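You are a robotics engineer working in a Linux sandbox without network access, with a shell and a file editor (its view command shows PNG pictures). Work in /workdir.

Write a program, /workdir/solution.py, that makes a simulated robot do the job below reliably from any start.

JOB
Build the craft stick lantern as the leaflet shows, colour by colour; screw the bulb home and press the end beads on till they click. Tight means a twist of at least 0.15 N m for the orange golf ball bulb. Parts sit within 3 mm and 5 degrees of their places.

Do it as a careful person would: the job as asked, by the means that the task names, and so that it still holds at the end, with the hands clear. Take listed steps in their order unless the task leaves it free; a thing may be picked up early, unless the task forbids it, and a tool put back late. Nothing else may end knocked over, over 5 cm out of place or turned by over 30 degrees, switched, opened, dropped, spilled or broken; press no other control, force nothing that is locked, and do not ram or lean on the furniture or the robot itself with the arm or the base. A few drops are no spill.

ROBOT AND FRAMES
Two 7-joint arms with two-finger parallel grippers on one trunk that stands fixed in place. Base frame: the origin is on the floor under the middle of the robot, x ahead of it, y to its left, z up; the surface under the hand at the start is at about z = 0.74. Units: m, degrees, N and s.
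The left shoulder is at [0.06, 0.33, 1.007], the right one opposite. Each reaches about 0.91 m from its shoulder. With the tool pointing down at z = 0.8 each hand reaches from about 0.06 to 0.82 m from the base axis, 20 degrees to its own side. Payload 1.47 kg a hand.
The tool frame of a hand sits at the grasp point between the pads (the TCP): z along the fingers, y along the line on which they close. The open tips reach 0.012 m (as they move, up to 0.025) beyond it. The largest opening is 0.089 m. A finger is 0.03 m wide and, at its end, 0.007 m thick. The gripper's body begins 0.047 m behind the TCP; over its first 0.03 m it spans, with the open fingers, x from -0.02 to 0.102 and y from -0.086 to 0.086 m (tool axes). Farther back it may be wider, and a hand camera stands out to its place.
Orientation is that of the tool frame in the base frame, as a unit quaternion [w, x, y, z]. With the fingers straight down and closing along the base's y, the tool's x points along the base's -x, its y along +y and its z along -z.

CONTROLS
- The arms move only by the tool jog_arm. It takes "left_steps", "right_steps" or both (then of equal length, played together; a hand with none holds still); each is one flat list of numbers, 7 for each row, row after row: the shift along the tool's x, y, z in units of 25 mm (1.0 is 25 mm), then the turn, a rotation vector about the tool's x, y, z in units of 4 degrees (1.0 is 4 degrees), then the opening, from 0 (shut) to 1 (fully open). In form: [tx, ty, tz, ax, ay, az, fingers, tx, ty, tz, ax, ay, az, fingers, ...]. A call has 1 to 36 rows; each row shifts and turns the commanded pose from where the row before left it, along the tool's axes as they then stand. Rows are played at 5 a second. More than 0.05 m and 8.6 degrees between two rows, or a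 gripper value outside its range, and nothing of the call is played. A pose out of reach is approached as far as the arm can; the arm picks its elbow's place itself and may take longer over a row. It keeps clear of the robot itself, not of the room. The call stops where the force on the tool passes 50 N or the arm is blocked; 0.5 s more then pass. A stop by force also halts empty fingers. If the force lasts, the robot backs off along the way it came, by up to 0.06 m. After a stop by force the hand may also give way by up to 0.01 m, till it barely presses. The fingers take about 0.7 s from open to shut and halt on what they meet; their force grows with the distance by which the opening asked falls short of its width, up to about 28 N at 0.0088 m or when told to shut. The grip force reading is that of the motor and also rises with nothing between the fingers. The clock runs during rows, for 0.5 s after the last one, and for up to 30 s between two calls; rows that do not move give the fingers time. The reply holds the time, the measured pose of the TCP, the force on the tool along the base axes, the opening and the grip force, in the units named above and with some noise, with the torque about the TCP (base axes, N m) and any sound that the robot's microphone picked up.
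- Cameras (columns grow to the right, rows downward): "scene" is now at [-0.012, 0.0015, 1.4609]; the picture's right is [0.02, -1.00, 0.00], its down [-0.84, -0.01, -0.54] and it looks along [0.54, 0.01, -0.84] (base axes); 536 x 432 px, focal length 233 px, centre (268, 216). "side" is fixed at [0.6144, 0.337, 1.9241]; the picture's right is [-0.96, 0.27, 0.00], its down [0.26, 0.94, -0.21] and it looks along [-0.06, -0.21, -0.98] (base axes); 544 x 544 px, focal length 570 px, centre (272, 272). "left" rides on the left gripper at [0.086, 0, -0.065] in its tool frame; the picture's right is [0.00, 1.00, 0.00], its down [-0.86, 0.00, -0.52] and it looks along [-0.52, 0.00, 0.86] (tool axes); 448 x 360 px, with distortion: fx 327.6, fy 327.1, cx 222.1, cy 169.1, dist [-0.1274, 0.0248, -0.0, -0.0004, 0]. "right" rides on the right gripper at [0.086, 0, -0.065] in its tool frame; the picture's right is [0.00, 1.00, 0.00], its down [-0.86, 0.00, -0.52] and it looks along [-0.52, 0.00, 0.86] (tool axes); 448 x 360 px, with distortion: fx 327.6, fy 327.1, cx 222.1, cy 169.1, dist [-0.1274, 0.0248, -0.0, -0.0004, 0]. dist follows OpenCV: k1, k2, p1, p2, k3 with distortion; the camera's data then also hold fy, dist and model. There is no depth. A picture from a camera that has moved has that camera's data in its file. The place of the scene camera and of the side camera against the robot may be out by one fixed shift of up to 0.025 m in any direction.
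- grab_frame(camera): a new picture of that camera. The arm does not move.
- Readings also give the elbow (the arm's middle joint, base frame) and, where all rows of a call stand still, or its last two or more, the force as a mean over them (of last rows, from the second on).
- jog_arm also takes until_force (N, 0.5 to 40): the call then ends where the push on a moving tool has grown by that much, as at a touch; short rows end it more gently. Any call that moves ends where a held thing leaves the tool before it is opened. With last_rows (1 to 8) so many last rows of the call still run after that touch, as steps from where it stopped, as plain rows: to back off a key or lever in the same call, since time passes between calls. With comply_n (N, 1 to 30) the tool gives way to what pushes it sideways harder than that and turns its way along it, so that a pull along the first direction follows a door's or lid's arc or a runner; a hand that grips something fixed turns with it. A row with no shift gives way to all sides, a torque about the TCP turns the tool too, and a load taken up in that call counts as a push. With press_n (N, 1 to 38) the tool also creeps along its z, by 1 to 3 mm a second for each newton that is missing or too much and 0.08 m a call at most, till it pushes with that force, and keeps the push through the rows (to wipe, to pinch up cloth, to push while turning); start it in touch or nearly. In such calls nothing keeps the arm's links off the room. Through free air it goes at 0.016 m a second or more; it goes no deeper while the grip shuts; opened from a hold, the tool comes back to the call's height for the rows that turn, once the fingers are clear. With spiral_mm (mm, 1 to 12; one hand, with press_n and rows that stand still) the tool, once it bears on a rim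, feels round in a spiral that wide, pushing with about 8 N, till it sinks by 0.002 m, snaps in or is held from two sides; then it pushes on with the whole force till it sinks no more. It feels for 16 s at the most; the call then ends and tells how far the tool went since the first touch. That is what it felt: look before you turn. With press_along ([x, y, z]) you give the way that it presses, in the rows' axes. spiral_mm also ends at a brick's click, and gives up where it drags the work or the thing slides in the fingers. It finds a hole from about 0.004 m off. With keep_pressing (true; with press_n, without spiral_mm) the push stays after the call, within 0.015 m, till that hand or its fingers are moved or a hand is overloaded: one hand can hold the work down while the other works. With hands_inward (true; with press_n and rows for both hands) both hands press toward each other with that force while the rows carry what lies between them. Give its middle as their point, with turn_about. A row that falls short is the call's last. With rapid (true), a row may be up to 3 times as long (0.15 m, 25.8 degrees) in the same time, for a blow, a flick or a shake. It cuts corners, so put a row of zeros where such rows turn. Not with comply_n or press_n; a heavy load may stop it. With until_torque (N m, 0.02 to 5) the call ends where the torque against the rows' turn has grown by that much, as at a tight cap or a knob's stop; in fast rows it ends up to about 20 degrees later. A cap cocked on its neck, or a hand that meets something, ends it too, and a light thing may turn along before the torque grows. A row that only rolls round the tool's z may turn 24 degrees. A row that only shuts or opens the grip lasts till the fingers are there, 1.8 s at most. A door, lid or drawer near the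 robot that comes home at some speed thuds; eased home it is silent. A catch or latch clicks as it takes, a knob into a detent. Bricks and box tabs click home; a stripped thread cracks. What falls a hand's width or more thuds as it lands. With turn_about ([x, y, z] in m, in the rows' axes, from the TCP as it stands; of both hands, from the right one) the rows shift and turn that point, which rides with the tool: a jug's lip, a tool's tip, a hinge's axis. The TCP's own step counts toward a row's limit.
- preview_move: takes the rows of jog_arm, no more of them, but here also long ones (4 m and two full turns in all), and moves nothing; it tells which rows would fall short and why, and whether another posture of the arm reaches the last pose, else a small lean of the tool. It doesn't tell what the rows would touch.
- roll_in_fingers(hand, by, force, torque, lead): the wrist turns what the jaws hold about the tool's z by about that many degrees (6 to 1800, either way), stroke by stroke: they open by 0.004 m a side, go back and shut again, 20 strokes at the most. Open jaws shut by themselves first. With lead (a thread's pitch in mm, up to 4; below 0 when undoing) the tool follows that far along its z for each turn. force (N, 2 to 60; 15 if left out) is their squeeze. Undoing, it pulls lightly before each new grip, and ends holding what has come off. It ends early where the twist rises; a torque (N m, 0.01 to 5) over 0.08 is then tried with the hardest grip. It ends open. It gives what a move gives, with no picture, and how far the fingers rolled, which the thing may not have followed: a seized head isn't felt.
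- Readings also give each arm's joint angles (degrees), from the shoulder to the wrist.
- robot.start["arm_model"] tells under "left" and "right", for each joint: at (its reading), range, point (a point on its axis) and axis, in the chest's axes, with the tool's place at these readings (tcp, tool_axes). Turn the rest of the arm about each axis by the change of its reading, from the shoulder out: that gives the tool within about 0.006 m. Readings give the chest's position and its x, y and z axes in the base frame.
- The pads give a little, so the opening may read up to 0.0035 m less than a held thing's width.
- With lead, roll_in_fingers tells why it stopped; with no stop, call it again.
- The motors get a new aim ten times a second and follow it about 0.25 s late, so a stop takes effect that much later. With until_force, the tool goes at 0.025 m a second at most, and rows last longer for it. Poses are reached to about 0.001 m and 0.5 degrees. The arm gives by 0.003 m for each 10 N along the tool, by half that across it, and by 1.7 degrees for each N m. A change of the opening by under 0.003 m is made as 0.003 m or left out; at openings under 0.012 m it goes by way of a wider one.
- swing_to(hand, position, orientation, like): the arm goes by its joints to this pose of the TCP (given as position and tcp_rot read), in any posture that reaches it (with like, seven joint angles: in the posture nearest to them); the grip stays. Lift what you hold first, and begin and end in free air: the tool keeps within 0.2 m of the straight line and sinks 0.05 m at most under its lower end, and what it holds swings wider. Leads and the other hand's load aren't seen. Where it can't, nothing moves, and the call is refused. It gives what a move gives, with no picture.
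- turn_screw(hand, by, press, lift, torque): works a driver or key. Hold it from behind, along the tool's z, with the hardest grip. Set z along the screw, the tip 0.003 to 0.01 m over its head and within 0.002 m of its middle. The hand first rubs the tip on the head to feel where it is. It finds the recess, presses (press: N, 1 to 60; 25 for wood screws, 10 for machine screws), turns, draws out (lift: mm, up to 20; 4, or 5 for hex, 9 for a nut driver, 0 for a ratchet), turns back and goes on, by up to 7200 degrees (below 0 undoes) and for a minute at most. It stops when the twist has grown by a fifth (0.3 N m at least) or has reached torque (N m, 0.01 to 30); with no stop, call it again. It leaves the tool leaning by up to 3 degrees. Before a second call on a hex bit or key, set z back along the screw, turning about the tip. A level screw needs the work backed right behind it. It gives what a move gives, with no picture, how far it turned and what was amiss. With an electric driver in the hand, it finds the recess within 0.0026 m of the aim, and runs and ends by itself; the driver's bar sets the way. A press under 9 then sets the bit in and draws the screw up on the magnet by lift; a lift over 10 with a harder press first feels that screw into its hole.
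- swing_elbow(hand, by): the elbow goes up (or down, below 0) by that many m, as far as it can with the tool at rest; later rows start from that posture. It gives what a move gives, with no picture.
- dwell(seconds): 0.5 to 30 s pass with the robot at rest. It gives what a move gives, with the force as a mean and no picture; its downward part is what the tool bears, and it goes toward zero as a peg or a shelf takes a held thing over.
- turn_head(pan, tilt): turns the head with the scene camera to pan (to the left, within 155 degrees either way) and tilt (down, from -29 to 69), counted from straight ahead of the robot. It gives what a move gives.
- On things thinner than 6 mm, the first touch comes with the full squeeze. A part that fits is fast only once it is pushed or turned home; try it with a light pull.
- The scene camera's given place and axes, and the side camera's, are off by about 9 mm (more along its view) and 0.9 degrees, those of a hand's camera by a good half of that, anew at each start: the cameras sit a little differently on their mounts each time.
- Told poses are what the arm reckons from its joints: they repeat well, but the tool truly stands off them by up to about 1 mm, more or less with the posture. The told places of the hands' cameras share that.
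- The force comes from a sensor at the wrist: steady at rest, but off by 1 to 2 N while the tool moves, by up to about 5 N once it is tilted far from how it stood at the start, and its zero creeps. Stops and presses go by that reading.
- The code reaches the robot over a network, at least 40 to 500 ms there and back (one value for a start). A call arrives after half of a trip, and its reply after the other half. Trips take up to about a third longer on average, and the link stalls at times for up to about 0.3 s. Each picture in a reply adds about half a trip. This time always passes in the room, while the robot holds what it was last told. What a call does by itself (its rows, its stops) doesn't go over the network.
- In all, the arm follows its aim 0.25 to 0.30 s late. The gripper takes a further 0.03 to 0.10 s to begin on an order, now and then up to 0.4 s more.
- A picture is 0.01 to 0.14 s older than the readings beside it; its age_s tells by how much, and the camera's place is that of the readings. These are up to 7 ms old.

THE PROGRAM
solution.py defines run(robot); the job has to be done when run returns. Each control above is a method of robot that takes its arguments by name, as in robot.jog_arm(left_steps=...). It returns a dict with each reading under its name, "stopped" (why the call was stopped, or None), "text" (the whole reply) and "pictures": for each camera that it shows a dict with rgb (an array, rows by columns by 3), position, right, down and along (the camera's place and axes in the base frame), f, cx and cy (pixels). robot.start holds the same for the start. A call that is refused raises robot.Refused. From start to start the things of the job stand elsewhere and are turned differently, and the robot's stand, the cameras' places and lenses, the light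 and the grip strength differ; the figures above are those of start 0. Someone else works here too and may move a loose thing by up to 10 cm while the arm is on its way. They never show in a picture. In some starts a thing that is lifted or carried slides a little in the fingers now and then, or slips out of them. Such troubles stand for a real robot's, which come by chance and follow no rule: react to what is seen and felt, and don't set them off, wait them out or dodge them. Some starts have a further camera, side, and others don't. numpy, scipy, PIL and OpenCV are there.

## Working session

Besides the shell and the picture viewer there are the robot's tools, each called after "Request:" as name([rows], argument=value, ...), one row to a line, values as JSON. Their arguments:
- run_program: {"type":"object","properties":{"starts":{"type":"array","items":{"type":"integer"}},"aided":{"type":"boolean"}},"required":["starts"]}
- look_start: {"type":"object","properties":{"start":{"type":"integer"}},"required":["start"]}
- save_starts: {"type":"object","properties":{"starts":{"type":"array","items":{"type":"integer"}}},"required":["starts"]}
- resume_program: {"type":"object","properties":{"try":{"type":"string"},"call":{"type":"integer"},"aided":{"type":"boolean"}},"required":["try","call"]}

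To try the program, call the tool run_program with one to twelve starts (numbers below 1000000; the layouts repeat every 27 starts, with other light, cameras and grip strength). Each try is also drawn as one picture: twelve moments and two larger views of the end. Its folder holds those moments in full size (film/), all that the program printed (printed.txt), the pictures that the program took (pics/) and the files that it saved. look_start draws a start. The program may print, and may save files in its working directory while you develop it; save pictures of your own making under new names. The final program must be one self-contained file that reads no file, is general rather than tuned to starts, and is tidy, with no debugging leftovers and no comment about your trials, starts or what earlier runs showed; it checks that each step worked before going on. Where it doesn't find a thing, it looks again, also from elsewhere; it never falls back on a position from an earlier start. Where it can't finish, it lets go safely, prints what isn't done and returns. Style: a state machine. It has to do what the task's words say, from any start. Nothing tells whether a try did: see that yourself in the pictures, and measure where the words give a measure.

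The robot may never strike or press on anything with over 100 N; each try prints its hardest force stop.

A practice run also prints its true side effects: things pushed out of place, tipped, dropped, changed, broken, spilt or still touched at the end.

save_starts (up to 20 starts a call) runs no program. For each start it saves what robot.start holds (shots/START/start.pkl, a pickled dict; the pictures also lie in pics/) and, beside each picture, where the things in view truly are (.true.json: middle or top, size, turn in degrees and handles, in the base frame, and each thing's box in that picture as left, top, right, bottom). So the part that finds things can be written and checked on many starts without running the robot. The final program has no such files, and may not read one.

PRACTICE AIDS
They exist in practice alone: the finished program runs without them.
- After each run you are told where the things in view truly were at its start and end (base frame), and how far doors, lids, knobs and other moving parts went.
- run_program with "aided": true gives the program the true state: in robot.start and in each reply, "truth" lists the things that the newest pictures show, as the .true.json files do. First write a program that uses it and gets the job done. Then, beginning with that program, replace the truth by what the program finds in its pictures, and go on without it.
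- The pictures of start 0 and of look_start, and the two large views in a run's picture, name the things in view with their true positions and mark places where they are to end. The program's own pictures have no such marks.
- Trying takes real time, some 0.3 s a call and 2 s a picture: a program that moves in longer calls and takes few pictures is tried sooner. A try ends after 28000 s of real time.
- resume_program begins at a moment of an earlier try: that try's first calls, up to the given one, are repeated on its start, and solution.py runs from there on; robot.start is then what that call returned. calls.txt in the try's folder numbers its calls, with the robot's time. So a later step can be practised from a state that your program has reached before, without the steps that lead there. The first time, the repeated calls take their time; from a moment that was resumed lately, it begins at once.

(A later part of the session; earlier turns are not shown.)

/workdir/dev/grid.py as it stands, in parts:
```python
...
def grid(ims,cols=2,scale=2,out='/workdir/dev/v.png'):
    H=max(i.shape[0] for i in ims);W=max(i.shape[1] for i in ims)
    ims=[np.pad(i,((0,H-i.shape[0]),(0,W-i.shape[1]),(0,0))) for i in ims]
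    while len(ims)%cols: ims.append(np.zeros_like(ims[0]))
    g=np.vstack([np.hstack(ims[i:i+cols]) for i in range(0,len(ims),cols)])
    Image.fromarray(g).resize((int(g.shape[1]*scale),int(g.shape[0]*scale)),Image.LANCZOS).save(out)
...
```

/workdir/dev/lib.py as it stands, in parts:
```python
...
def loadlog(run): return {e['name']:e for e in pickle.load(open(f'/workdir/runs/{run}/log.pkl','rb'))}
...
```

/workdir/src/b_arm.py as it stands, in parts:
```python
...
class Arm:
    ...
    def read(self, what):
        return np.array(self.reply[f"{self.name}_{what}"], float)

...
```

```bash
cd /workdir && cat src/d_vision.py src/e_find.py
```

```text
# ---------------------------------------------------------------- pictures

MOUNT = pose((0.086, 0, -0.065), np.array([[0, 1, 0], [-0.8563, 0, -0.5165], [-0.5165, 0, 0.8563]]).T)


class Shot:
    """A picture of a hand camera, with its geometry."""

    def __init__(self, picture, tcp, gap, mount_error):
        axes = np.column_stack([picture["right"], picture["down"], picture["along"]])
        self.tool = pose(tcp, Rotation.from_matrix(axes @ MOUNT[:3, :3].T).as_matrix())
        self.camera = self.tool @ MOUNT @ mount_error
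        self.focal = np.array([picture["f"], picture.get("fy", picture["f"])])
        self.centre = np.array([picture["cx"], picture["cy"]])
        self.dist = np.array(picture.get("dist", np.zeros(5)), float)
        self.rgb = picture["rgb"].astype(np.float32)
        self.size = self.rgb.shape[:2]
        self.smooth = cv2.GaussianBlur(self.rgb, (0, 0), 0.6)
        self.hidden = self.cover([Piece(corners(box)) for box in finger_boxes(gap)], self.tool, grow=9)
        self.colours = colour_maps(self.smooth, ~self.hidden)

    @property
    def eye(self):
        return self.camera[:3, 3]

    def rays(self, points, camera=None):
        """Points as undistorted picture coordinates, and their depths."""
        local = apply(inv(self.camera if camera is None else camera), points)
        return local[..., :2] / np.maximum(local[..., 2:], 0.01), local[..., 2]

    def distort(self, xy):
        k1, k2, p1, p2, k3 = self.dist
        x, y = xy[..., 0], xy[..., 1]
        r2 = np.minimum(x * x + y * y, 1.5)
        scale = 1 + r2 * (k1 + r2 * (k2 + r2 * k3))
        tangential = np.stack([2 * p1 * x * y + p2 * (r2 + 2 * x * x), p1 * (r2 + 2 * y * y) + 2 * p2 * x * y], -1)
        return (xy * scale[..., None] + tangential) * self.focal + self.centre

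    def project(self, points, camera=None):
        return self.distort(self.rays(points, camera)[0])

    def direction(self, pixels):
        pixels = np.asarray(pixels, float)
        xy = (pixels - self.centre) / self.focal
        for _ in range(12):
            xy = xy + (pixels - self.distort(xy)) / self.focal
        return unit(np.concatenate([xy, np.ones_like(xy[..., :1])], -1) @ self.camera[:3, :3].T)

    def on_level(self, pixels, z):
        d = self.direction(pixels)
        return self.eye + d * ((z - self.eye[2]) / np.minimum(d[..., 2], -0.05))[..., None]

    def inside(self, pixels, margin=0):
        return np.all((pixels >= margin) & (pixels <= np.array(self.size[::-1]) - 1 - margin), -1)

    def cover(self, pieces, T, grow=1):
        """The pixels that a model at T covers."""
        mask = (self.draw(pieces, T)[0] >= 0).astype(np.uint8)
        return cv2.dilate(mask, cv2.getStructuringElement(cv2.MORPH_ELLIPSE, (grow, grow))) > 0

    def draw(self, pieces, T):
        """Paints the pieces far to near: the picture of their ranks, and each one's outline in its model."""
        eye = apply(inv(T), self.eye)
        order = sorted(pieces, key=lambda piece: -abs(eye[2] - piece.middle[2]) - 0.002 * norm(eye - piece.middle))
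        ranks, outlines = np.full(self.size, -1, np.int16), []
        for rank, piece in enumerate(order):
            xy, depth = self.rays(apply(T, piece.points))
            if depth.min() < 0.012 or np.abs(xy).min(0).max() > 3:
                outlines.append((piece, None, None))
                continue
            hull = cv2.convexHull((xy * 1000).astype(np.float32), returnPoints=False)[:, 0]
            hull = np.append(hull, hull[0])
            run = np.append(0, np.cumsum(norm(np.diff(xy[hull], axis=0)) + 1e-9)) * self.focal[0]
            count = int(np.clip(run[-1] / 3, 12, 400))
            at = (np.arange(count) + 0.5) * run[-1] / count
            points = np.column_stack([np.interp(at, run, piece.points[hull, k]) for k in range(3)])
            pixels = self.project(apply(T, points))
            cv2.fillPoly(ranks, [np.round(np.clip(pixels, -2000, 2000) * 16).astype(np.int32)], rank, shift=4)
            outlines.append((piece, points, pixels))
        return ranks, outlines

    def edges(self, pieces, T):
        """The visible outline of a model at T: model points, outward normals in the picture, and pieces."""
        ranks, outlines = self.draw(pieces, T)
        names = np.array([piece.colour for piece, _, _ in outlines] + [""])
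        found = []
        for rank, (piece, points, pixels) in enumerate(outlines):
            if points is None or piece.weight == 0:
                continue
            tangent = unit(np.roll(pixels, -1, 0) - np.roll(pixels, 1, 0))
            normal = np.column_stack([tangent[:, 1], -tangent[:, 0]])
            keep = self.inside(pixels, 5)
            points, pixels, normal = points[keep], pixels[keep], normal[keep]
            within, beyond = (ranks[tuple(np.round(pixels + d * normal).astype(int).T[::-1])] for d in (-1.5, 2.0))
            keep = (within <= rank) & (beyond < rank) & (names[beyond] != piece.colour)
            keep &= ~self.hidden[tuple(np.round(pixels).astype(int).T[::-1])]
            found.append((points[keep], normal[keep], np.full(keep.sum(), piece)))
        if not found:
            return np.zeros((0, 3)), np.zeros((0, 2)), np.zeros(0, object)
        return tuple(np.concatenate(column) for column in zip(*found))


def sample(image, pixels):
    pixels = pixels.astype(np.float32)
    return cv2.remap(image, pixels[..., 0], pixels[..., 1], cv2.INTER_LINEAR, borderMode=cv2.BORDER_REPLICATE)


def ramp(value, low, high):
    return np.clip((value - low) / (high - low), 0, 1)


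def colour_maps(rgb, visible):
    """How much each pixel looks like each of the kit's colours, from 0 to 1."""
    top = rgb.max(2)
    grey = visible & (top - rgb.min(2) < 0.2 * top) & (top > 50) & (top < 240)
    cast = np.median(rgb[grey], 0) if grey.mean() > 0.05 else np.ones(3)
    balanced = rgb * np.clip(cast.mean() / cast * (0.97, 1.0, 1.02), 0.88, 1.12).astype(np.float32)
    hue, strength, value = cv2.split(cv2.cvtColor(balanced / 255, cv2.COLOR_RGB2HSV))

    def near(centre, width, edge):
        return ramp(np.abs(wrap(hue - centre)), width + edge, width)

    lit = ramp(value, 0.06, 0.14)
    return {
        "red": near(0, 8, 5) * ramp(strength, 0.35, 0.5) * lit,
        "green": near(125, 30, 20) * ramp(strength, 0.25, 0.4) * lit,
        "yellow": near(51, 7, 4) * ramp(strength, 0.52, 0.66) * ramp(value, 0.15, 0.3),
        "blue": near(220, 15, 12) * ramp(strength, 0.35, 0.55) * ramp(value, 0.04, 0.1),
        "orange": near(28, 7, 5) * ramp(strength, 0.6, 0.74) * ramp(value, 0.4, 0.55),
        "brown": near(20, 8, 6) * ramp(strength, 0.25, 0.38) * ramp(value, 0.8, 0.65) * lit,
        "cream": near(38, 14, 12) * ramp(strength, 0.04, 0.09) * ramp(strength, 0.36, 0.28) * ramp(value, 0.3, 0.45),
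    }


VIVID = ("red", "green", "yellow", "blue", "orange")


def edge_strength(shot, pixels, normals, pieces, offsets):
    """How much the picture looks like each outline point at the offsets along its normal."""
    line = pixels[:, None] + normals[:, None] * offsets[:, None]
    out, along = normals[:, None], normals[:, None, ::-1] * (1, -1)
    step = sum(sample(shot.smooth, line + 0.8 * out + k * along) - sample(shot.smooth, line - 0.8 * out + k * along)
               for k in (-0.8, 0.8))
    contrast = norm(step) / 2
    belief = contrast / (contrast + 25) * ramp(contrast, 3, 8)
    names = np.array([piece.colour for piece in pieces])
    for name in set(names) & set(VIVID):
        rows = names == name
        within, beyond = (sample(shot.colours[name], line[rows] + d * out[rows]) for d in (-2.0, 3.0))
        belief[rows] *= (0.1 + 0.9 * within) * (1 - 0.7 * beyond)
    rows = names == "hole"
    belief[rows] *= np.where(step[rows].sum(2) > 0, 1, 0.2)
    return contrast, belief


class Fit:
    """A model's pose fitted to its outline in one or more pictures."""

    def __init__(self, shots, pieces, T, slack, reaches=(7, 5, 3, 2.5, 2)):
        """slack: how far T may be off, along (m) and about (degrees) its own axes."""
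        self.pose, self.support, self.score, self.seen = T, 0.0, 0.0, 0
        prior = 1 / np.concatenate([slack[:3], np.radians(slack[3:])])
        change = np.zeros(6)
        for reach in reaches:
            matches = [self.match(shot, pieces, reach) for shot in shots]
            self.seen = sum(len(match[1]) for match in matches)
            if self.seen < 10:
                return

            def residuals(v):
                return np.concatenate([np.sum((shot.project(apply(T @ twist(v), points)) - target) * normals, 1)
                                       for shot, points, normals, target, _, _ in matches])

            belief = np.concatenate([match[4] for match in matches])
            self.pieces = np.concatenate([match[5] for match in matches])
            trust = belief * [piece.weight for piece in self.pieces]
            r = residuals(change)
            J = np.column_stack([residuals(change + d) - r for d in np.eye(6) * 1e-5]) / 1e-5
            step = np.zeros(6)
            for scale in (reach, reach / 2, reach / 3.5):
                w = trust / (1 + ((r + J @ step) / scale) ** 2) ** 2
                H = J.T @ (J * w[:, None]) + np.diag(prior ** 2)
                step = -np.linalg.solve(H, J.T @ (w * r) + prior ** 2 * change)
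            change = change + step
            self.pose, self.misses = T @ twist(change), r + J @ step
        self.good = (np.abs(self.misses) < 1.2) & (belief > 0.12)
        self.support = float(self.good.mean())
        self.score = float(np.sum(belief / (1 + (self.misses / 0.7) ** 2)) / (self.seen + 10))

    def match(self, shot, pieces, reach):
        points, normals, owners = shot.edges(pieces, self.pose)
        if not len(points):
            return shot, points, normals, normals, np.zeros(0), owners
        pixels = shot.project(apply(self.pose, points))
        offsets = np.arange(-reach - 0.5, reach + 0.6, 0.5)
        contrast, belief = edge_strength(shot, pixels, normals, owners, offsets)
        before, at, after = contrast[:, :-2], contrast[:, 1:-1], contrast[:, 2:]
        belief = belief[:, 1:-1] * (at >= before) * (at > after)
        best = (np.arange(len(points)), np.argmax(belief * np.exp(-0.5 * (offsets[1:-1] / reach) ** 2), 1))
        fine = 0.25 * (after - before)[best] / np.maximum(2 * at - before - after, 1e-3)[best]
        target = pixels + normals * (offsets[1:-1][best[1]] + np.clip(fine, -0.3, 0.3))[:, None]
        return shot, points, normals, target, belief[best], owners

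    def share(self, colour):
        """How much of the visible outline of that colour was found."""
        rows = np.array([piece.colour == colour for piece in self.pieces], bool) if self.seen >= 10 else []
        return float(self.good[rows].mean()) if np.any(rows) else 0.0


# ---------------------------------------------------------------- finding things in a picture

TABLE = 0.74           # rough height of the table; the pictures refine it
CELL = 0.002


class Plan:
    """A colour of a picture redrawn as a plan of the level z."""

    def __init__(self, shot, image, z):
        h, w = shot.size
        rim = shot.on_level([(0, 0), (w / 2, 0), (w, 0), (0, h), (w / 2, h), (w, h)], z)[:, :2]
        self.low = np.maximum(rim.min(0), shot.eye[:2] - 0.45)
        high = np.maximum(np.minimum(rim.max(0), shot.eye[:2] + 0.45), self.low + 0.05)
        x, y = np.meshgrid(np.arange(self.low[0], high[0], CELL), np.arange(self.low[1], high[1], CELL))
        self.points = np.stack([x, y, np.full_like(x, z)], -1)
        pixels = shot.project(self.points)
        self.seen = (shot.inside(pixels) & (sample(shot.hidden.astype(np.float32), pixels) < 0.5)).astype(np.float32)
        self.value = sample(image.astype(np.float32), pixels) * self.seen

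    def matches(self, distance, radius, yaws, least, count, seen=0.6, apart_by=0.012):
        """Where a shape stands out from its surroundings: (point, yaw); distance(x, y) is below 0 within it."""
        n = int(radius / CELL) + 5
        x, y = np.meshgrid(*[np.arange(-n, n + 1) * CELL] * 2)
        best, best_yaw = np.zeros_like(self.value), np.zeros_like(self.value)
        for yaw in yaws if self.value.sum() > 10 else ():
            c, s = np.cos(np.radians(yaw)), np.sin(np.radians(yaw))
            d = distance(c * x + s * y, c * y - s * x)
            body, band = ((k / k.sum()).astype(np.float32) for k in (d < -0.001, (d > 0.002) & (d < 0.009)))
            cover, both = (cv2.filter2D(image, -1, kernel, borderType=cv2.BORDER_CONSTANT)
                           for image, kernel in ((self.seen, body), (self.value, body - band)))
            score = np.where(cover > seen, both / np.sqrt(np.maximum(cover, seen)), 0)
            best_yaw[score > best] = yaw
            best = np.maximum(best, score)
        peaks = np.argwhere((best > least) & (best == ndimage.maximum_filter(best, 2 * int(apart_by / CELL) + 1)))
        peaks = sorted(map(tuple, peaks), key=lambda cell: -best[cell])[:count]
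        return [(self.points[cell], float(best_yaw[cell])) for cell in peaks]


def stick_distance(x, y):
    return np.hypot(np.maximum(np.abs(x) - 0.065, 0), y) - 0.009


def best_fit(shots, pieces, guesses, slack):
    return max((Fit(shots, pieces, T, slack) for T in guesses), key=lambda fit: fit.score)


def find_slats(shot, colour, table):
    """Fits of the slats of a colour, whether on their feet, on their backs or on edge."""
    model, found = slat_model(colour), []
    plan = Plan(shot, shot.colours[colour], table + 0.018)
    for point, yaw in plan.matches(stick_distance, 0.075, range(0, 180, 5), 0.25, 8, seen=0.7):
        ray = shot.project(point)
        upright = pose(shot.on_level(ray, table + 0.019)) @ turn("z", yaw) @ shift(z=-LAYER)
        fit = Fit([shot], model, upright, (0.006, 0.006, 0.005, 1, 4, 4))
        if fit.share("hole") < 0.55 or fit.share(colour) < 0.85:
            middle = pose(shot.on_level(ray, table + 0.006)) @ turn("z", yaw)
            others = [middle @ turn("x", roll) @ shift(z=-0.014) for roll in (180, 95, -95)]
            fit = max(fit, best_fit([shot], model, others, (0.006, 0.006, 0.005, 1, 4, 4)), key=lambda f: f.score)
        if fit.share(colour) > 0.6 and fit.support > 0.6 and fit.seen > 50:
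            found.append(fit)
    return distinct(found, 0.012)


def distinct(fits, spacing):
    kept = []
    for fit in sorted(fits, key=lambda fit: -fit.score):
        if all(apart(fit.pose, other.pose)[0] > spacing for other in kept):
            kept.append(fit)
    return kept


def find_frame(shot, table):
    def distance(x, y):
        return np.minimum(stick_distance(x, np.abs(y) - PITCH), stick_distance(y, np.abs(x) - PITCH))

    plan, found = Plan(shot, shot.colours["cream"], table + 0.021), []
    for point, yaw in plan.matches(distance, 0.1, range(0, 90, 4), 0.25, 2, seen=0.7):
        guesses = [pose(point - UP * 0.016) @ turn("z", yaw + quarter) for quarter in (0, 90)]
        found.append(best_fit([shot], frame_model(), guesses, (0.006, 0.006, 0.005, 3, 3, 4)))
    return distinct([fit for fit in found if fit.support > 0.5 and fit.share("hole") > 0.4], 1.0)


def round_blobs(shot, colour, radius, z):
    """Pixels in the middle of patches of a colour that are about as wide as a ball of that radius at height z."""
    mask = ndimage.binary_fill_holes(shot.colours[colour] > 0.5)
    depth = cv2.GaussianBlur(cv2.distanceTransform(np.pad(mask, 1).astype(np.uint8), cv2.DIST_L2, 5), (0, 0), 1)
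    labels, count = ndimage.label(mask)
    for row, column in ndimage.maximum_position(depth[1:-1, 1:-1], labels, range(1, count + 1)):
        distance = shot.rays(shot.on_level((column, row), z))[1]
        size = (depth[row + 1, column + 1] + 0.8) * distance / shot.focal[0]
        area = np.sum(labels == labels[row, column]) * (distance / shot.focal[0]) ** 2
        if 0.65 * radius < size < 1.4 * radius and area < 8 * radius ** 2 and not shot.hidden[row, column]:
            yield np.array([column, row], float)


def find_bulb(shot, table):
    found = []
    for pixel in round_blobs(shot, "orange", 0.0225, table + 0.04):
        guesses = [pose(shot.on_level(pixel, table + 0.008 + GLOBE) - UP * GLOBE)]
        lying = pose(shot.on_level(pixel, table + 0.027))
        guesses += [lying @ turn("z", yaw) @ turn("y", 78) @ shift(z=-GLOBE) for yaw in range(0, 360, 24)]
        found.append(best_fit([shot], bulb_model(), guesses, (0.005, 0.005, 0.005, 7, 7, 1)))
    return distinct([fit for fit in found if fit.share("orange") > 0.6], 1.0)


def find_beads(shot, table):
    found = []
    for pixel in round_blobs(shot, "blue", 0.0095, table + 0.014):
        guess = pose(shot.on_level(pixel, table + 0.014) - UP * 0.009)
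        found.append(Fit([shot], bead_model(), guess, (0.005, 0.005, 0.004, 1, 1, 1)))
    return [fit for fit in found if fit.support > 0.4]


def find_base(shot, table):
    """The bare base, by its brown plate."""
    def distance(x, y):
        return np.maximum(np.abs(x), np.abs(y)) - 0.08

    plan = Plan(shot, shot.colours["brown"], table + PLATE_TOP)
    found = [Fit([shot], base_model(), pose(point - UP * PLATE_TOP) @ turn("z", yaw), (0.008, 0.008, 0.005, 1, 1, 4),
                 (10, 7, 5, 3, 2.5, 2))
             for point, yaw in plan.matches(distance, 0.115, range(0, 90, 4), 0.3, 2, seen=0.65)]
    return distinct([fit for fit in found if fit.support > 0.55], 1.0)


def calibrate(sightings):
    """How the camera sits on its mount, from (shot, slat pose) pairs; with the slats' number and the misfit."""
    ends = np.array([(-PITCH, 0, LAYER), (PITCH, 0, LAYER)])
    slats, seen = [], []
    for shot, T in sightings:
        holes = apply(T, ends)
        pixels = shot.project(holes)
        if T[2, 2] < 0.9 or not shot.inside(pixels, 8).all() or sample(shot.hidden * 1.0, pixels[None]).any():
            continue
        same = [k for k, slat in enumerate(slats) if norm((slat - holes).mean(0)[:2]) < 0.02]
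        if not same:
            slats.append(holes)
        k = same[0] if same else len(slats) - 1
        seen.append((shot, k, pixels if np.dot(slats[k][1] - slats[k][0], T[:3, 0]) > 0 else pixels[::-1]))
    if len(seen) - len(slats) < 4:
        return None

    def residuals(x):
        points = np.array(slats) + x[6:].reshape(-1, 2, 3)
        error = MOUNT @ twist(x[:6])
        misses = [(shot.project(points[k], shot.tool @ error) - pixels).ravel() for shot, k, pixels in seen]
        lengths = (norm(points[:, 0] - points[:, 1]) - 2 * PITCH) / 0.0005
        return np.concatenate(misses + [lengths, x[:3] / 0.04, x[3:6] / 0.06, x[6:] / 0.2])

    start = least_squares(residuals, np.zeros(6 + 6 * len(slats)), x_scale=1e-3, loss="soft_l1").x
    result = least_squares(residuals, start, x_scale=1e-3, loss="cauchy", f_scale=0.3)
    return twist(result.x[:6]) if np.median(np.abs(result.fun[:4 * len(seen)])) < 0.5 else None
```

```bash
cd /workdir && cat dev/lib.py dev/dbg.py dev/exp8.py dev/truth.py dev/t8.py; ls runs runs/015_start9 runs/015_start9/pics | head -100; cat shots/0/pics/000_scene.true.json | head -c 2500
```

```text
import glob,pickle,sys,json
sys.path.insert(0,'/workdir/dev')
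for f in sorted(glob.glob('/workdir/src/*.py')): exec(compile(open(f).read(),f,'exec'))
np.set_printoptions(precision=4,suppress=True,linewidth=170)
from grid import grid
from truth import truth
def loadlog(run): return {e['name']:e for e in pickle.load(open(f'/workdir/runs/{run}/log.pkl','rb'))}
def loadpic(run,name):
    from PIL import Image
    p=json.load(open(f'/workdir/runs/{run}/pics/{name}.json')); p['rgb']=np.array(Image.open(f'/workdir/runs/{run}/pics/{name}.png').convert('RGB')); return p
def overlay(sh,items,scale=3,box=None):
    im=cv2.resize(sh.rgb.astype(np.uint8),None,fx=scale,fy=scale,interpolation=cv2.INTER_CUBIC)
    m=cv2.resize(sh.hidden.astype(np.uint8),None,fx=scale,fy=scale,interpolation=0)
    im[(m-cv2.erode(m,np.ones((3,3))))>0]=(255,0,255)
    allp=[]
    for pieces,T in items:
        P,n,o=sh.edges(pieces,T)
        if not len(P): continue
        uv=sh.project(apply(T,P)); allp.append(uv)
        for u in uv: cv2.circle(im,tuple(np.round(((u+0.5)*scale-0.5)*16).astype(int)),12,(0,255,255),-1,cv2.LINE_AA,4)
    if box and allp:
        a=np.vstack(allp);c=((a.min(0)+a.max(0))/2*scale).astype(int); im=np.pad(im,((box,box),(box,box),(0,0))); im=im[c[1]:c[1]+2*box,c[0]:c[0]+2*box]
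    return im
def report(f):
    names=np.array([p.colour for p in f.pieces])
    return ' '.join(f"{c}:{(names==c).sum()}/{f.good[names==c].mean():.2f}/{-np.median(f.misses[(names==c)&f.good]) if (f.good&(names==c)).any() else 0:+.2f}" for c in sorted(set(names)))
def fmt(T): return f"{(T[:3,3]*1000).round(1)} ypr {Rotation.from_matrix(T[:3,:3]).as_euler('ZYX',degrees=True).round(2)}"


import pickle, time
class Spy:
    def __init__(s, robot):
        s._r = robot; s.start = robot.start; s.Refused = robot.Refused; s.n = 0; s.log = open('trace.txt', 'w'); s.truth = robot.start.get('truth')
    def __getattr__(s, name):
        f = getattr(s._r, name)
        def g(**kw):
            s.n += 1
            try: r = f(**kw)
            except s._r.Refused as e:
                print(s.n, name, 'REFUSED', e, file=s.log, flush=True); raise
            h = kw.get('hand') or ('left' if 'left_steps' in kw else 'right' if 'right_steps' in kw else None)
            opts = {k: (len(v) // 7 if k.endswith('steps') else v) for k, v in kw.items() if k not in ('like', 'position', 'orientation', 'hand')}
            line = f'{s.n} {name} {opts}'
            if h and 'time_s' in r:
                line += f" t={r['time_s']} {h[0]} p{r[h+'_position']} q{r[h+'_tcp_rot']} F{r[h+'_contact_force']} T{r[h+'_wrist_torque']} g {r[h+'_finger_gap']} {r[h+'_grip_force']} J{r[h+'_joint angles']}"
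            if r.get('stopped'): line += ' STOP ' + str(r['stopped'])
            extra = [l for l in r['text'].split('\n') if not l.startswith(('time_s', 'left_', 'right_', 'chest', 'head', 'taken', 'left joints', 'right joints'))]
            if extra: line += ' | ' + ' | '.join(extra)
            print(line, file=s.log, flush=True)
            if 'truth' in r: s.truth = r['truth']
            return r
        return g
np.set_printoptions(precision=4, suppress=True, linewidth=170)
np.set_printoptions(precision=4, suppress=True, linewidth=170)
def view_pose(target, dist, yaw, pitch):
    T = hand_down((0,0,0), yaw, pitch)
    T[:3,3] = np.array(target) - apply(T @ MOUNT, [0,0,dist])
    return T
def view_from(a, target, dist, az, tilt):
    eye = np.array(target) + dist*apply(turn('z',az)@turn('y',tilt), UP)
    C = frame_from(eye, np.array(target)-eye, np.array([0,1.,0.01]))
    Ts = [C@turn('z',r)@inv(MOUNT) for r in range(0,360,20)]
    q,c = a.kin.solve(Ts)
    c = c + np.array([ (np.degrees(np.arccos(-T[2,2]))/45)**2 for T in Ts])
    i = np.argmin(c)
    return Ts[i] if np.isfinite(c[i]) else None
def run(robot):
    robot = Spy(robot)
    arms = {h: Arm(robot, h) for h in ('left','right')}
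    log = []
    def goto(a, T):
        if T is None: return False
        q, c = a.kin.solve([T])
        if not np.isfinite(c[0]): return False
        try: a.swing(T, q[0])
        except Trouble as e: print(e); return False
        return True
    def snap(a, name):
        a.move(rest=1)
        r = robot.grab_frame(camera=a.name)
        log.append(dict(name=name, hand=a.name, pic=r['pictures'][a.name], tool=a.tool, aim=a.aim, gap=a.gap, truth=r.get('truth'), q=a.read('joint angles')))
        return Shot(r['pictures'][a.name], a.tool[:3,3], a.gap, np.eye(4))
    for a in arms.values():
        T=a.aim.copy(); T[2,3]=max(T[2,3],1.06); a.move(T)
        goto(a, hand_down((0.40, 0.42*a.side, 1.08), 90*a.side, 0))
    for h in ('right','left'):
        a = arms[h]; s = a.side
        goto(a, view_pose((0.6,0.29*s,0.75),0.46,0,31)); sh=snap(a,f'{h}0')
        found=[f.pose[:3,3] for c in ('red','green','yellow') for f in find_slats(sh,c,TABLE)]
        y=np.median([p[1] for p in found]) if found else 0.29*s
        for i,(t,d,yaw,pitch) in enumerate([((0.68,y,0.75),0.34,0,45), ((0.62,y,0.75),0.30,90,0), ((0.62,y,0.75),0.30,-90,0)]):
            if goto(a, view_pose(t, d, yaw, pitch)): snap(a, f'{h}{i+1}')
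        if h=='right':
            for i,dy in enumerate((0.025,-0.025)):
                goto(a, view_pose((0.9,y+dy,0.85),0.5,0,70)); snap(a,f'leaf{i}')
            sh=snap(a,'leaf2')
            beads=[f.pose[:3,3] for e in log[:2] for f in find_beads(Shot(e['pic'],e['tool'][:3,3],e['gap'],np.eye(4)),TABLE)]
            beads=[b for b in beads if b[0]>0.68]
            beads=[b for i,b in enumerate(beads) if all(norm(b-o)>0.07 for o in beads[:i])]
            for k,b in enumerate(beads[:3]):
                for j,(az,tilt) in enumerate(((180,5),(125,40),(235,40))):
                    T=view_from(a,(b[0],b[1],0.755),0.24,az,tilt)
                    if T is not None and T[2,3]>0.83 and goto(a,T): snap(a,f'bead{k}_{j}')
                a.move(shift(x=-0.05,z=0.08)@a.aim)
        goto(a, view_pose((0.52,0,0.8),0.42,-30*s,25)); sh=snap(a,f'{h}base')
        b=find_base(sh,TABLE)
        if b:
            c=b[0].pose[:3,3]
            for j,(az,tilt) in enumerate(((180,5),(180-60*s,35),(180+10*s,40))):
                if goto(a,view_from(a,c+UP*0.1,0.26,az,tilt)): snap(a,f'{h}base{j}')
        goto(a, view_pose((0.80,0.05,0.76),0.40,-25*s,45)); sh=snap(a,f'{h}frame')
        goto(a, hand_down((0.40, 0.42*a.side, 1.08), 90*a.side, 0))
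    pickle.dump(log, open('log.pkl','wb'))
import json,glob
def truth(s):
    seen={}
    for f in glob.glob(f'/workdir/shots/{s}/pics/*.true.json'):
        for t in json.load(open(f))['things']:
            seen[(t['name'],tuple(t['centre']))]=t
    return [seen[k] for k in sorted(seen)]
if __name__=='__main__':
  for s in range(27):
    T=truth(s)
    from collections import Counter
    print(s,dict(Counter(t['name'][:8] for t in T)))
    for t in T:
        if 'slat' not in t['name'] and 'bead' not in t['name']: print('    ',t['name'][:12],t['centre'],t['yaw'],t['tilt'],t['foot_top_z'],{k:v for k,v in t.items() if k not in('name','centre','yaw','tilt','foot_top_z','size','box')} or '')
exec(open('/workdir/dev/t7.py').read().split("if __name__")[0])
jobs=[]
for s in (1,9,23,26):
    L=loadlog(f'015_start{s}'); b=[t for t in truth(s) if 'base' in t['name']][0]
    for h in ('right','left'):
        shots=[mk(e,mounts[s,h]) for k,e in L.items() if k.startswith(h+'base')]
        f=Fit(shots,base_model(),tpose(b,0.073),(0.003,0.003,0.003,0.1,0.1,2))
        jobs.append((shots,base_model(),f.pose))
        print(s,h,fmt(f.pose),'single:',[((Fit([sh],base_model(),f.pose,(0.003,0.003,0.003,0.1,0.1,2)).pose-f.pose)[:3,3]*1000).round(1).tolist() for sh in shots[1:]])
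groups(jobs,2)
L=loadlog('010_start1'); M=mounts[1,'right']
m=slat_model('green'); ims=[]
for k in ('pre','at','gripped','high','above','a00'):
    sh=mk(L[k],M); T=pose((0.555,-0.222,0.748))@turn('z',-87) if k in ('pre','at','gripped') else sh.tool@G
    f=Fit([sh],m,T,(0.003,0.003,0.003,1,3,2)); 
    if k=='gripped': G=inv(sh.tool)@f.pose
    print(k,fmt(f.pose),fmt(inv(sh.tool)@f.pose),report(f))
    if k in('at','above'): ims.append(overlay(sh,[(m,f.pose)],2))
grid(ims,2,1)
runs:
002_start1
004_start0
005_start0
006_start19
007_start12
007_start5
008_start1
009_start1
010_start1
011_start1
011_start3
012_start1
013_start1
014_start1
015_start1
015_start23
015_start26
015_start9

runs/015_start9:
calls.txt
film
film.png
log.pkl
pics
printed.txt
solution.py
trace.txt

runs/015_start9/pics:
000_left.json
000_left.png
000_right.json
000_right.png
000_scene.json
000_scene.png
000_side.json
000_side.png
009_right.json
009_right.png
013_right.json
013_right.png
017_right.json
017_right.png
021_right.json
021_right.png
024_right.json
024_right.png
028_right.json
028_right.png
030_right.json
030_right.png
034_right.json
034_right.png
038_right.json
038_right.png
042_right.json
042_right.png
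047_right.json
047_right.png
050_right.json
050_right.png
054_right.json
054_right.png
059_right.json
059_right.png
063_right.json
063_right.png
067_right.json
067_right.png
071_right.json
071_right.png
075_right.json
075_right.png
080_left.json
080_left.png
083_left.json
083_left.png
087_left.json
087_left.png
091_left.json
091_left.png
094_left.json
094_left.png
098_left.json
098_left.png
102_left.json
102_left.png
106_left.json
106_left.png
109_left.json
109_left.png
{"time_s": 0.0, "things": [{"name": "lantern base", "centre": [0.51, 0.067, 0.813], "size": [0.16, 0.16, 0.145], "yaw": -24.0, "tilt": 0, "foot_top_z": [0.74, 0.885], "box": [215, 155, 275, 225]}, {"name": "green slat", "centre": [0.593, 0.408, 0.756], "size": [0.148, 0.018, 0.015], "yaw": -87.0, "tilt": 0, "foot_top_z": [0.748, 0.763], "box": [138, 175, 178, 181]}, {"name": "green slat", "centre": [0.427, -0.193, 0.752], "size": [0.148, 0.018, 0.015], "yaw": 166.0, "tilt": 4, "foot_top_z": [0.74, 0.764], "box": [314, 201, 325, 238]}, {"name": "yellow slat", "centre": [0.507, 0.404, 0.756], "size": [0.148, 0.018, 0.015], "yaw": -87.0, "tilt": 0, "foot_top_z": [0.748, 0.763], "box": [131, 193, 174, 200]}, {"name": "yellow slat", "centre": [0.723, 0.414, 0.756], "size": [0.148, 0.018, 0.015], "yaw": -87.0, "tilt": 0, "foot_top_z": [0.748, 0.763], "box": [146, 151, 183, 157]}, {"name": "red slat", "centre": [0.636, -0.193, 0.756], "size": [0.148, 0.018, 0.015], "yaw": -91.0, "tilt": 0, "foot_top_z": [0.748, 0.763], "box": [296, 170, 334, 177]}, {"name": "red slat", "centre": [0.636, 0.41, 0.756], "size": [0.148, 0.018, 0.015], "yaw": -87.0, "tilt": 0, "foot_top_z": [0.748, 0.763], "box": [141, 167, 180, 173]}, {"name": "green slat", "centre": [0.549, -0.191, 0.756], "size": [0.148, 0.018, 0.015], "yaw": -91.0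, "tilt": 0, "foot_top_z": [0.748, 0.763], "box": [296, 187, 337, 195]}, {"name": "green slat", "centre": [0.55, 0.406, 0.756], "size": [0.148, 0.018, 0.015], "yaw": -87.0, "tilt": 0, "foot_top_z": [0.748, 0.763], "box": [134, 184, 176, 190]}, {"name": "yellow slat", "centre": [0.674, 0.263, 0.752], "size": [0.148, 0.018, 0.015], "yaw": -135.0, "tilt": 4, "foot_top_z": [0.74, 0.765], "box": [188, 152, 212, 176]}, {"name": "yellow slat", "centre": [0.679, -0.194, 0.756], "size": [0.148, 0.018, 0.015], "yaw": -91.0, "tilt": 0, "foot_top_z": [0.748, 0.763], "box": [295, 162, 333, 169]}, {"name": "red slat", "centre": [0.68, 0.412, 0.756], "size": [0.148, 0.018, 0.015], "yaw": -87.0, "tilt": 0, "foot_top_z": [0.748, 0.763], "box": [143, 159, 182, 165]}, {"name": "red slat", "centre": [0.593, -0.192, 0.756], "size": [0.148, 0.018, 0.015], "yaw": -91.0, "tilt": 0, "foot_top_z": [0.748, 0.763], "box": [296, 178, 335, 186]}, {"name": "handle frame", "centre": [0.837, 0.131, 0.769], "size": [0.148, 0.15, 0.05], "yaw": 6.0, "tilt": 3, "foot_top_z": [0.739, 0.799], "box": [218, 126, 254, 151]}, {"name": "orange golf ball bulb", "centre": [0.621, -0.365, 0.759], "siz
```

View /workdir/dev/sheet0.png

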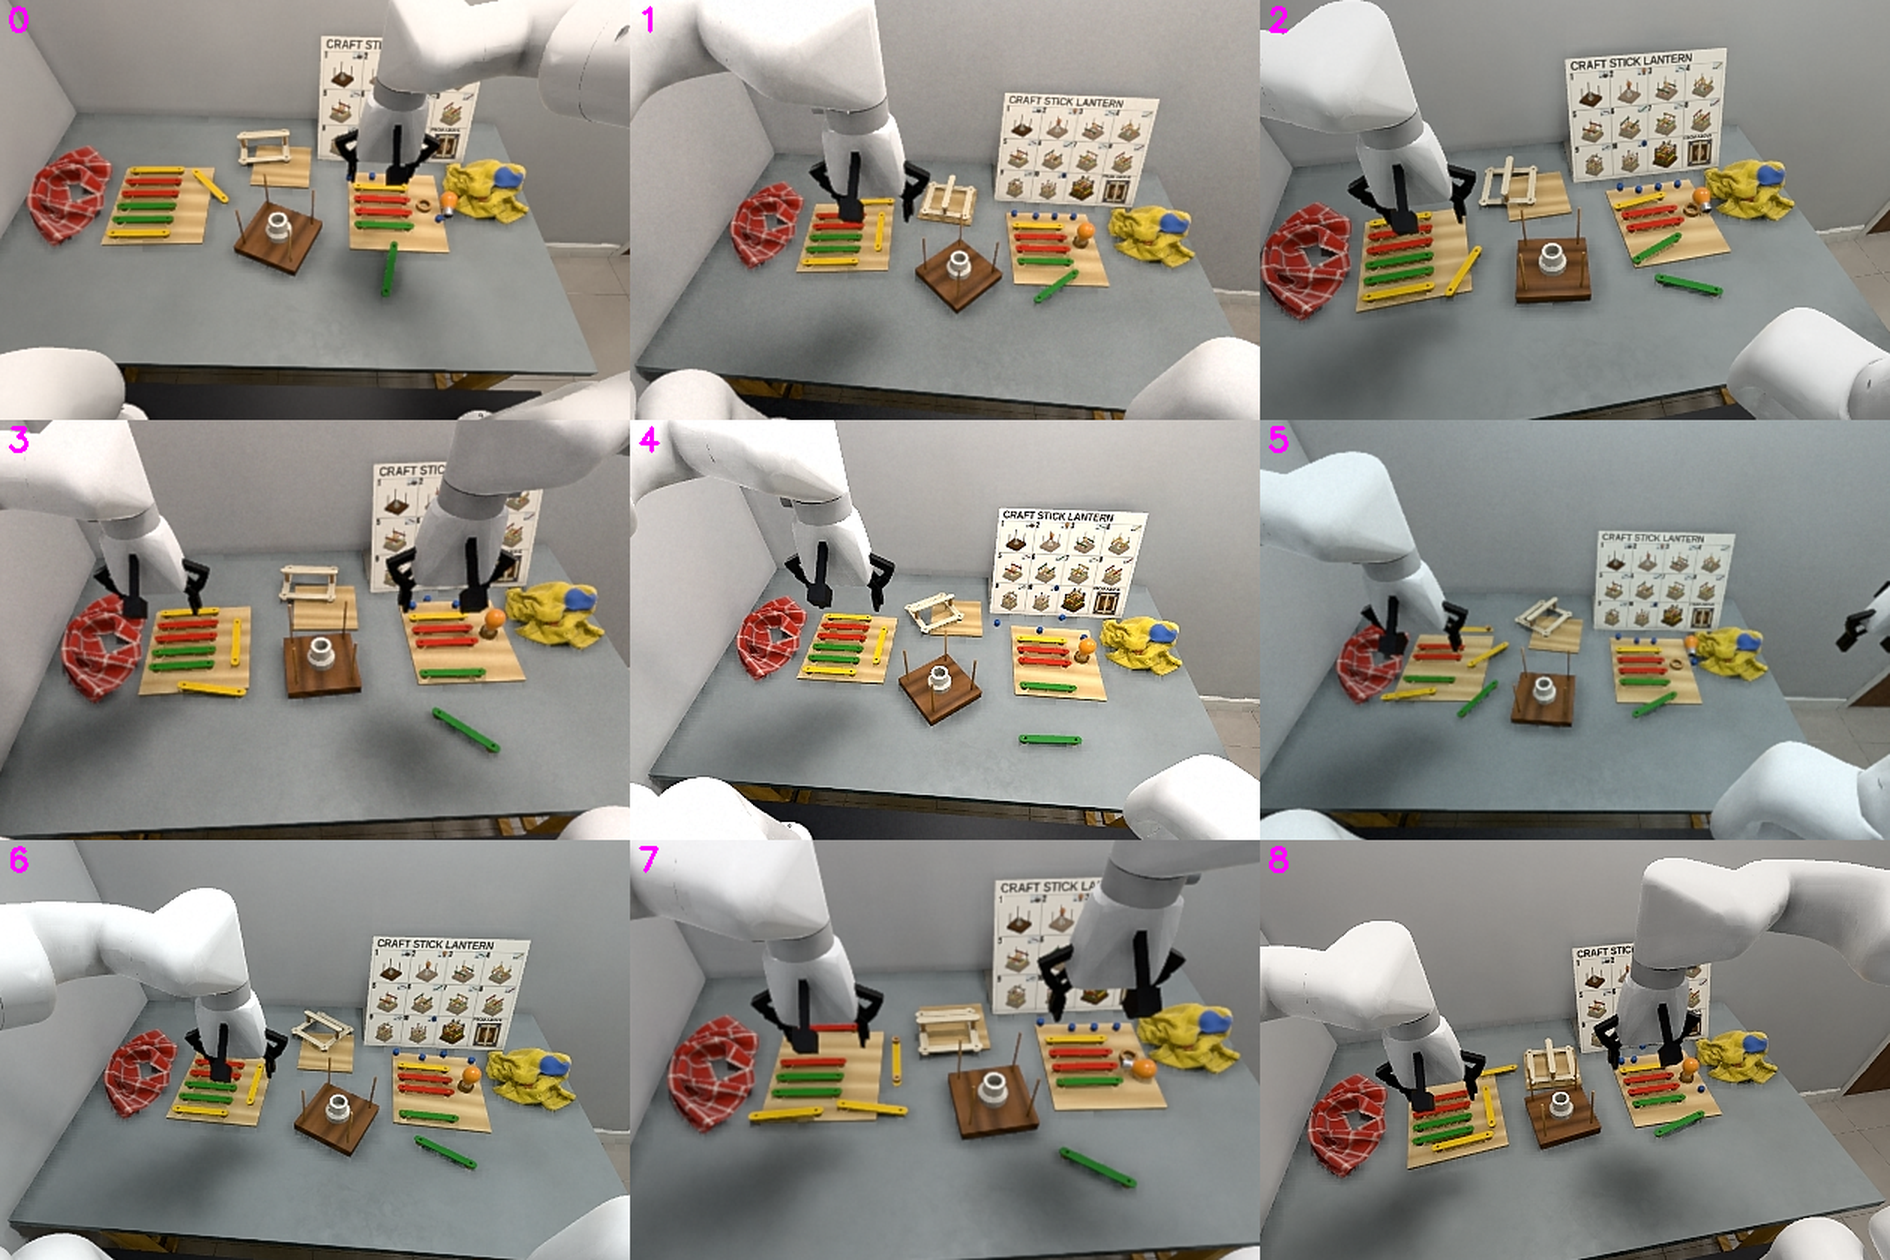

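View /workdir/dev/sheet1.png

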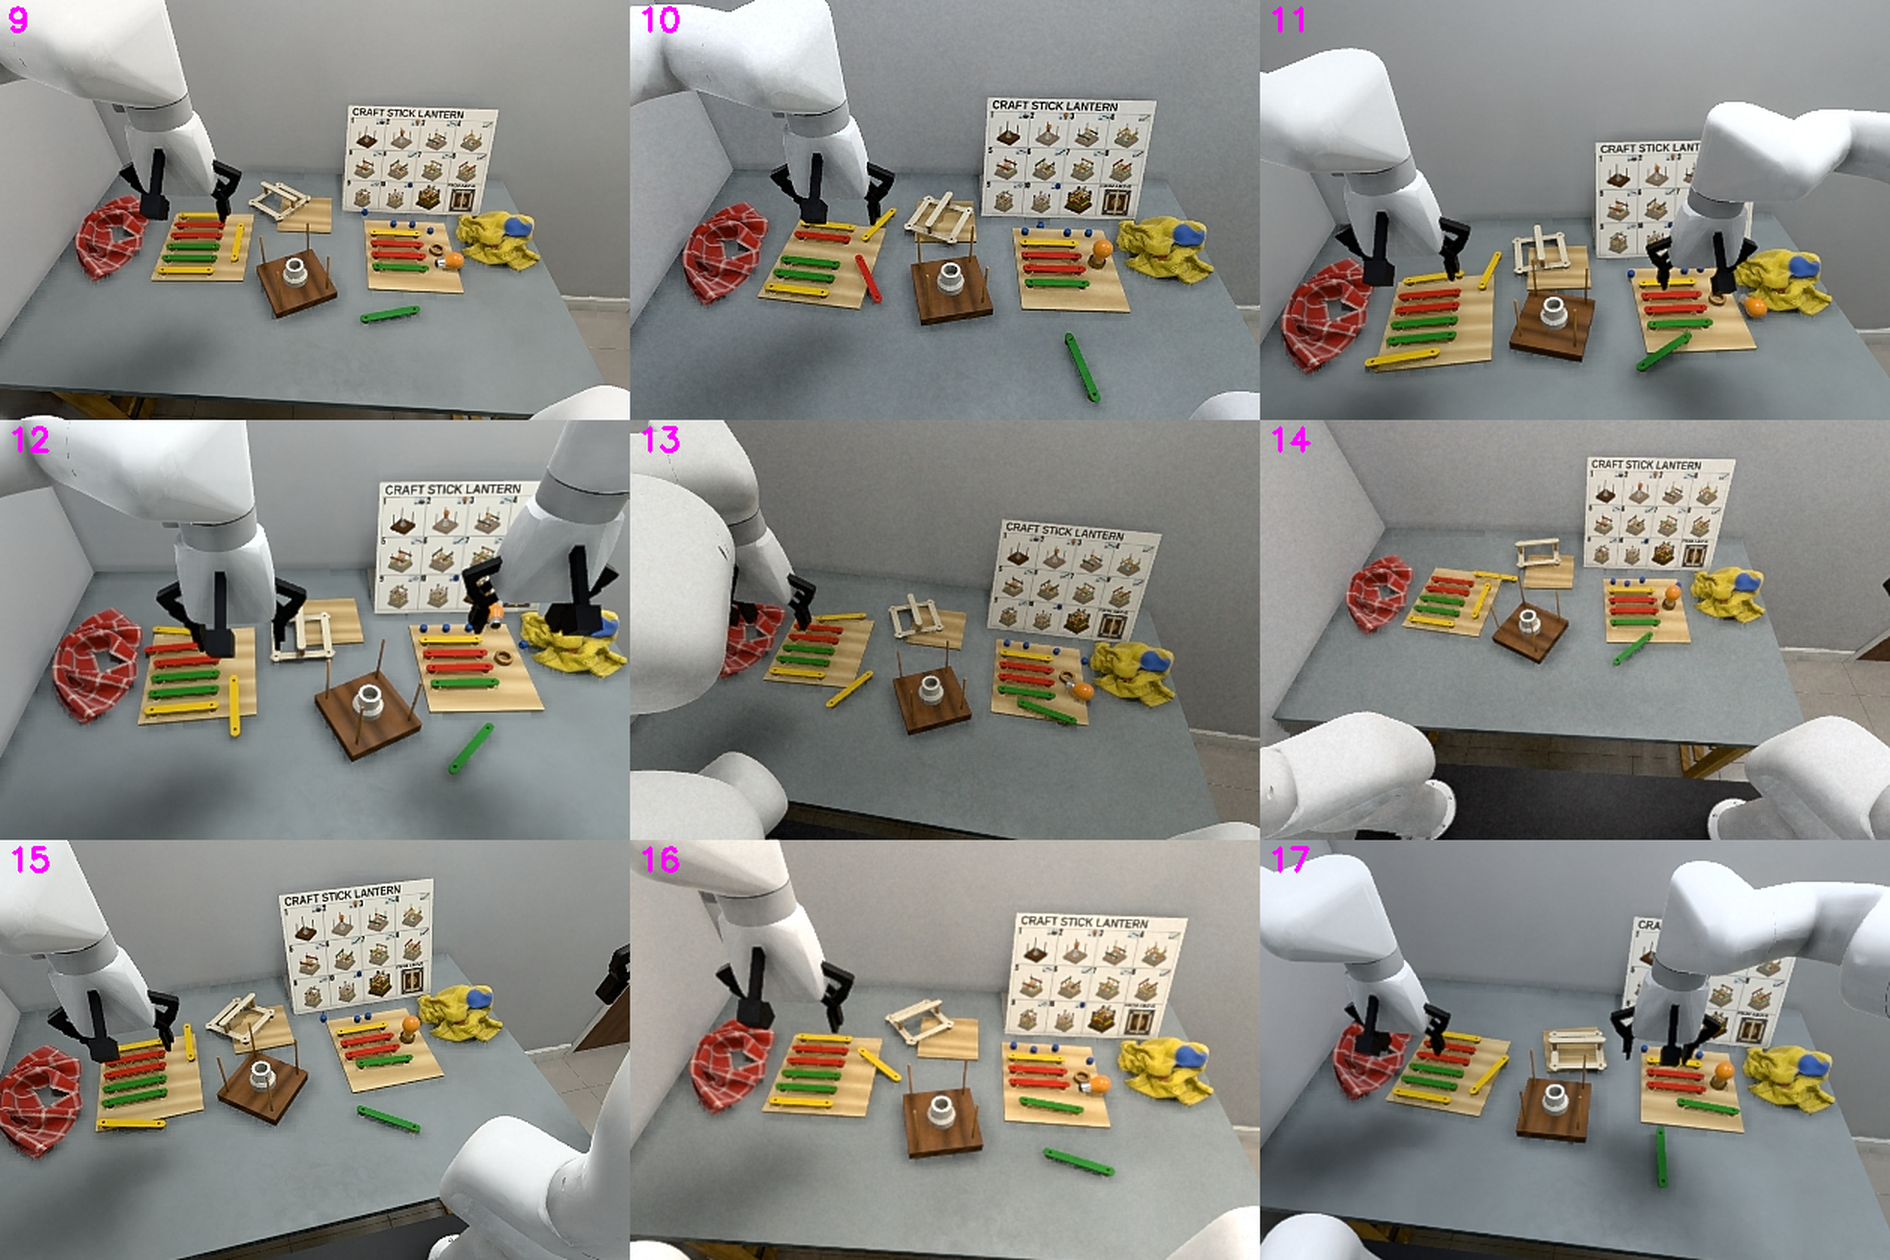

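```bash
cd /workdir && cat dev/grid.py dev/t7.py | head -60; cat > dev/t9.py <<'E'
exec(open('/workdir/dev/lib.py').read())
L=loadlog('015_start9'); print(list(L))
ims=[]
for k in ['right0','right1','right2','right3','leaf0','bead0_0','bead0_1','bead0_2','rightbase','rightbase0','rightframe','left0']:
    ims.append(L[k]['pic']['rgb'])
grid(ims,4,1)
E
python dev/t9.py; tail -5 runs/013_start1/trace.txt | cut -c1-600
```

```text
import pickle,numpy as np,sys,cv2
from PIL import Image
def load(f):
    if f.endswith('.pkl'):
        p=pickle.load(open(f,'rb'))
        return list(p['pictures'].values())[0]['rgb']
    return np.array(Image.open(f).convert('RGB'))
def grid(ims,cols=2,scale=2,out='/workdir/dev/v.png'):
    H=max(i.shape[0] for i in ims);W=max(i.shape[1] for i in ims)
    ims=[np.pad(i,((0,H-i.shape[0]),(0,W-i.shape[1]),(0,0))) for i in ims]
    while len(ims)%cols: ims.append(np.zeros_like(ims[0]))
    g=np.vstack([np.hstack(ims[i:i+cols]) for i in range(0,len(ims),cols)])
    Image.fromarray(g).resize((int(g.shape[1]*scale),int(g.shape[0]*scale)),Image.LANCZOS).save(out)
if __name__=='__main__':
    out,cols,scale=sys.argv[1],int(sys.argv[2]),float(sys.argv[3])
    grid([load(f) for f in sys.argv[4:]],cols,scale,'/workdir/dev/'+out)
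exec(open('/workdir/dev/lib.py').read())
mounts=pickle.load(open('/workdir/dev/mounts.pkl','rb'))
def mk(e,M): return Shot(e['pic'],e['tool'][:3,3],e['gap'],M)
def groups(jobs, reach=2):
    """jobs: (shots,pieces,T). Solves for radial and height corrections per ring."""
    rows=[];keys={}
    for j,(shots,pieces,T) in enumerate(jobs):
        f=Fit(shots,pieces,T,(0.003,0.003,0.003,0.1,0.1,2),(2,))
        for sh in shots:
            _,P,n,tg,bel,own=f.match(sh,pieces,reach)
            if not len(P): continue
            pr=lambda Q,v=np.zeros(6): np.sum((sh.project(apply(f.pose@twist(v),Q))-tg)*n,1)
            r=pr(P); Jp=np.column_stack([pr(P,d)-r for d in np.eye(6)*1e-5])/1e-5
            mid=np.array([o.middle for o in own]); rad=P-mid; rad[:,2]=0
            for i,o in enumerate(own):
                ext=np.ptp(o.points,axis=0)
                if len(o.points)==8: k=np.argmax(np.abs(rad[i,:2])); v=np.zeros(3); v[k]=np.sign(rad[i,k]); rad[i]=v
                elif abs(ext[0]-ext[1])>0.01:
                    k=np.argmax(ext[:2]); h=(ext[k]-ext[1-k])/2; rad[i,k]-=np.clip(rad[i,k],-h,h)
            rad=unit(rad); Jr=(pr(P+rad*1e-5)-r)/1e-5; Jz=(pr(P+UP*1e-5)-r)/1e-5
            for i,o in enumerate(own):
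                zs=np.unique(o.points[:,2].round(4)); d=np.abs(zs-P[i,2])
                end='end' if abs(np.ptp(o.points,axis=0)[0]-np.ptp(o.points,axis=0)[1])>0.01 and len(o.points)>8 and abs(rad[i,np.argmax(np.ptp(o.points,axis=0)[:2])])>0.5 else ''
                key=(('stick' if o.colour in ('red','green','yellow') else o.colour)+end, round(zs[d.argmin()]*1000,1) if d.min()<2e-4 else 'side')
                rows.append((j,keys.setdefault(key,len(keys)),r[i],Jp[i],Jr[i],Jz[i],bel[i]))
        jobs[j]=(shots,pieces,f.pose)
    A=np.zeros((len(rows),6*len(jobs)+2*len(keys)+1));r=np.array([x[2] for x in rows]);w0=np.array([x[6] for x in rows])
    for i,(j,k,_,Jp,Jr,Jz,_) in enumerate(rows):
        A[i,6*j:6*j+6]=Jp; A[i,6*len(jobs)+2*k]=Jr; A[i,6*len(jobs)+2*k+1]=Jz
    prior=np.concatenate([np.tile([1/.003,1/.003,1/.003,1/.001,1/.001,1/.03],len(jobs)),np.tile([1/.003,1/.002],len(keys)),[1]])
    x=np.zeros(A.shape[1])
    for sc in (2,1,.6,.5,.5):
        w=w0/(1+((r+A@x)/sc)**2)**2
        H=A.T@(A*w[:,None])+np.diag(prior**2); x=-np.linalg.solve(H,A.T@(w*r))
    zs=np.array([jobs[j][2][2,3]+x[6*j+2] for j in range(len(jobs))])
    print('origin z',zs.round(4))
    ks=np.array([q[1] for q in rows])
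    for key,k in sorted(keys.items(),key=str):
        if (ks==k).sum()>30: print(key,(ks==k).sum(),'dr %.2f dz %.2f'%tuple(x[6*len(jobs)+2*k:6*len(jobs)+2*k+2]*1000),'inl %.2f'%np.mean((np.abs(r+A@x)[ks==k]<0.7)&(w0[ks==k]>0.1)))
    return jobs
def tpose(t,h): return pose(np.array(t['centre'])-UP*h)@turn('z',t['yaw'])
if __name__=='__main__':
    jobs=[]
    for s in (1,9,23,26):
['right0', 'right1', 'right2', 'right3', 'leaf0', 'leaf1', 'leaf2', 'bead0_0', 'bead0_1', 'bead0_2', 'bead1_0', 'bead1_1', 'bead1_2', 'rightbase', 'rightbase0', 'rightbase1', 'rightbase2', 'rightframe', 'left0', 'left1', 'left2', 'left3', 'leftbase', 'leftbase0', 'leftbase1', 'leftbase2', 'leftframe']
25 jog_arm {'right_steps': 3} t=120.5 r p[0.4992, -0.0803, 0.8953] q[-0.001, 0.707, 0.707, 0.001] F[-6.1, -2.1, 14.1] T[-0.06, 0.13, 0.02] g 0.0185 26.8 J[24.0, 11.2, 5.9, 115.5, -1.2, 53.3, -59.6]
26 grab_frame {'camera': 'right'}
27 jog_arm {'right_steps': 3} t=122.7 r p[0.4991, -0.0803, 0.8953] q[-0.001, 0.707, 0.707, 0.001] F[0.3, 0.4, 0.2] T[-0.05, 0.04, 0.0] g 0.0318 0.1 J[24.0, 11.1, 5.9, 115.7, -1.3, 53.2, -59.5]
28 jog_arm {'right_steps': 4} t=124.2 r p[0.4987, -0.0814, 0.9584] q[-0.001, 0.707, 0.708, 0.002] F[0.2, 0.3, -0.1] T[-0.05, 0.04, 0.0] g 0.0318 0.1 J[23.5, 6.9, 6.2, 110.1, -0.7, 62.9, -60.0]
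29 grab_frame {'camera': 'right'}
```

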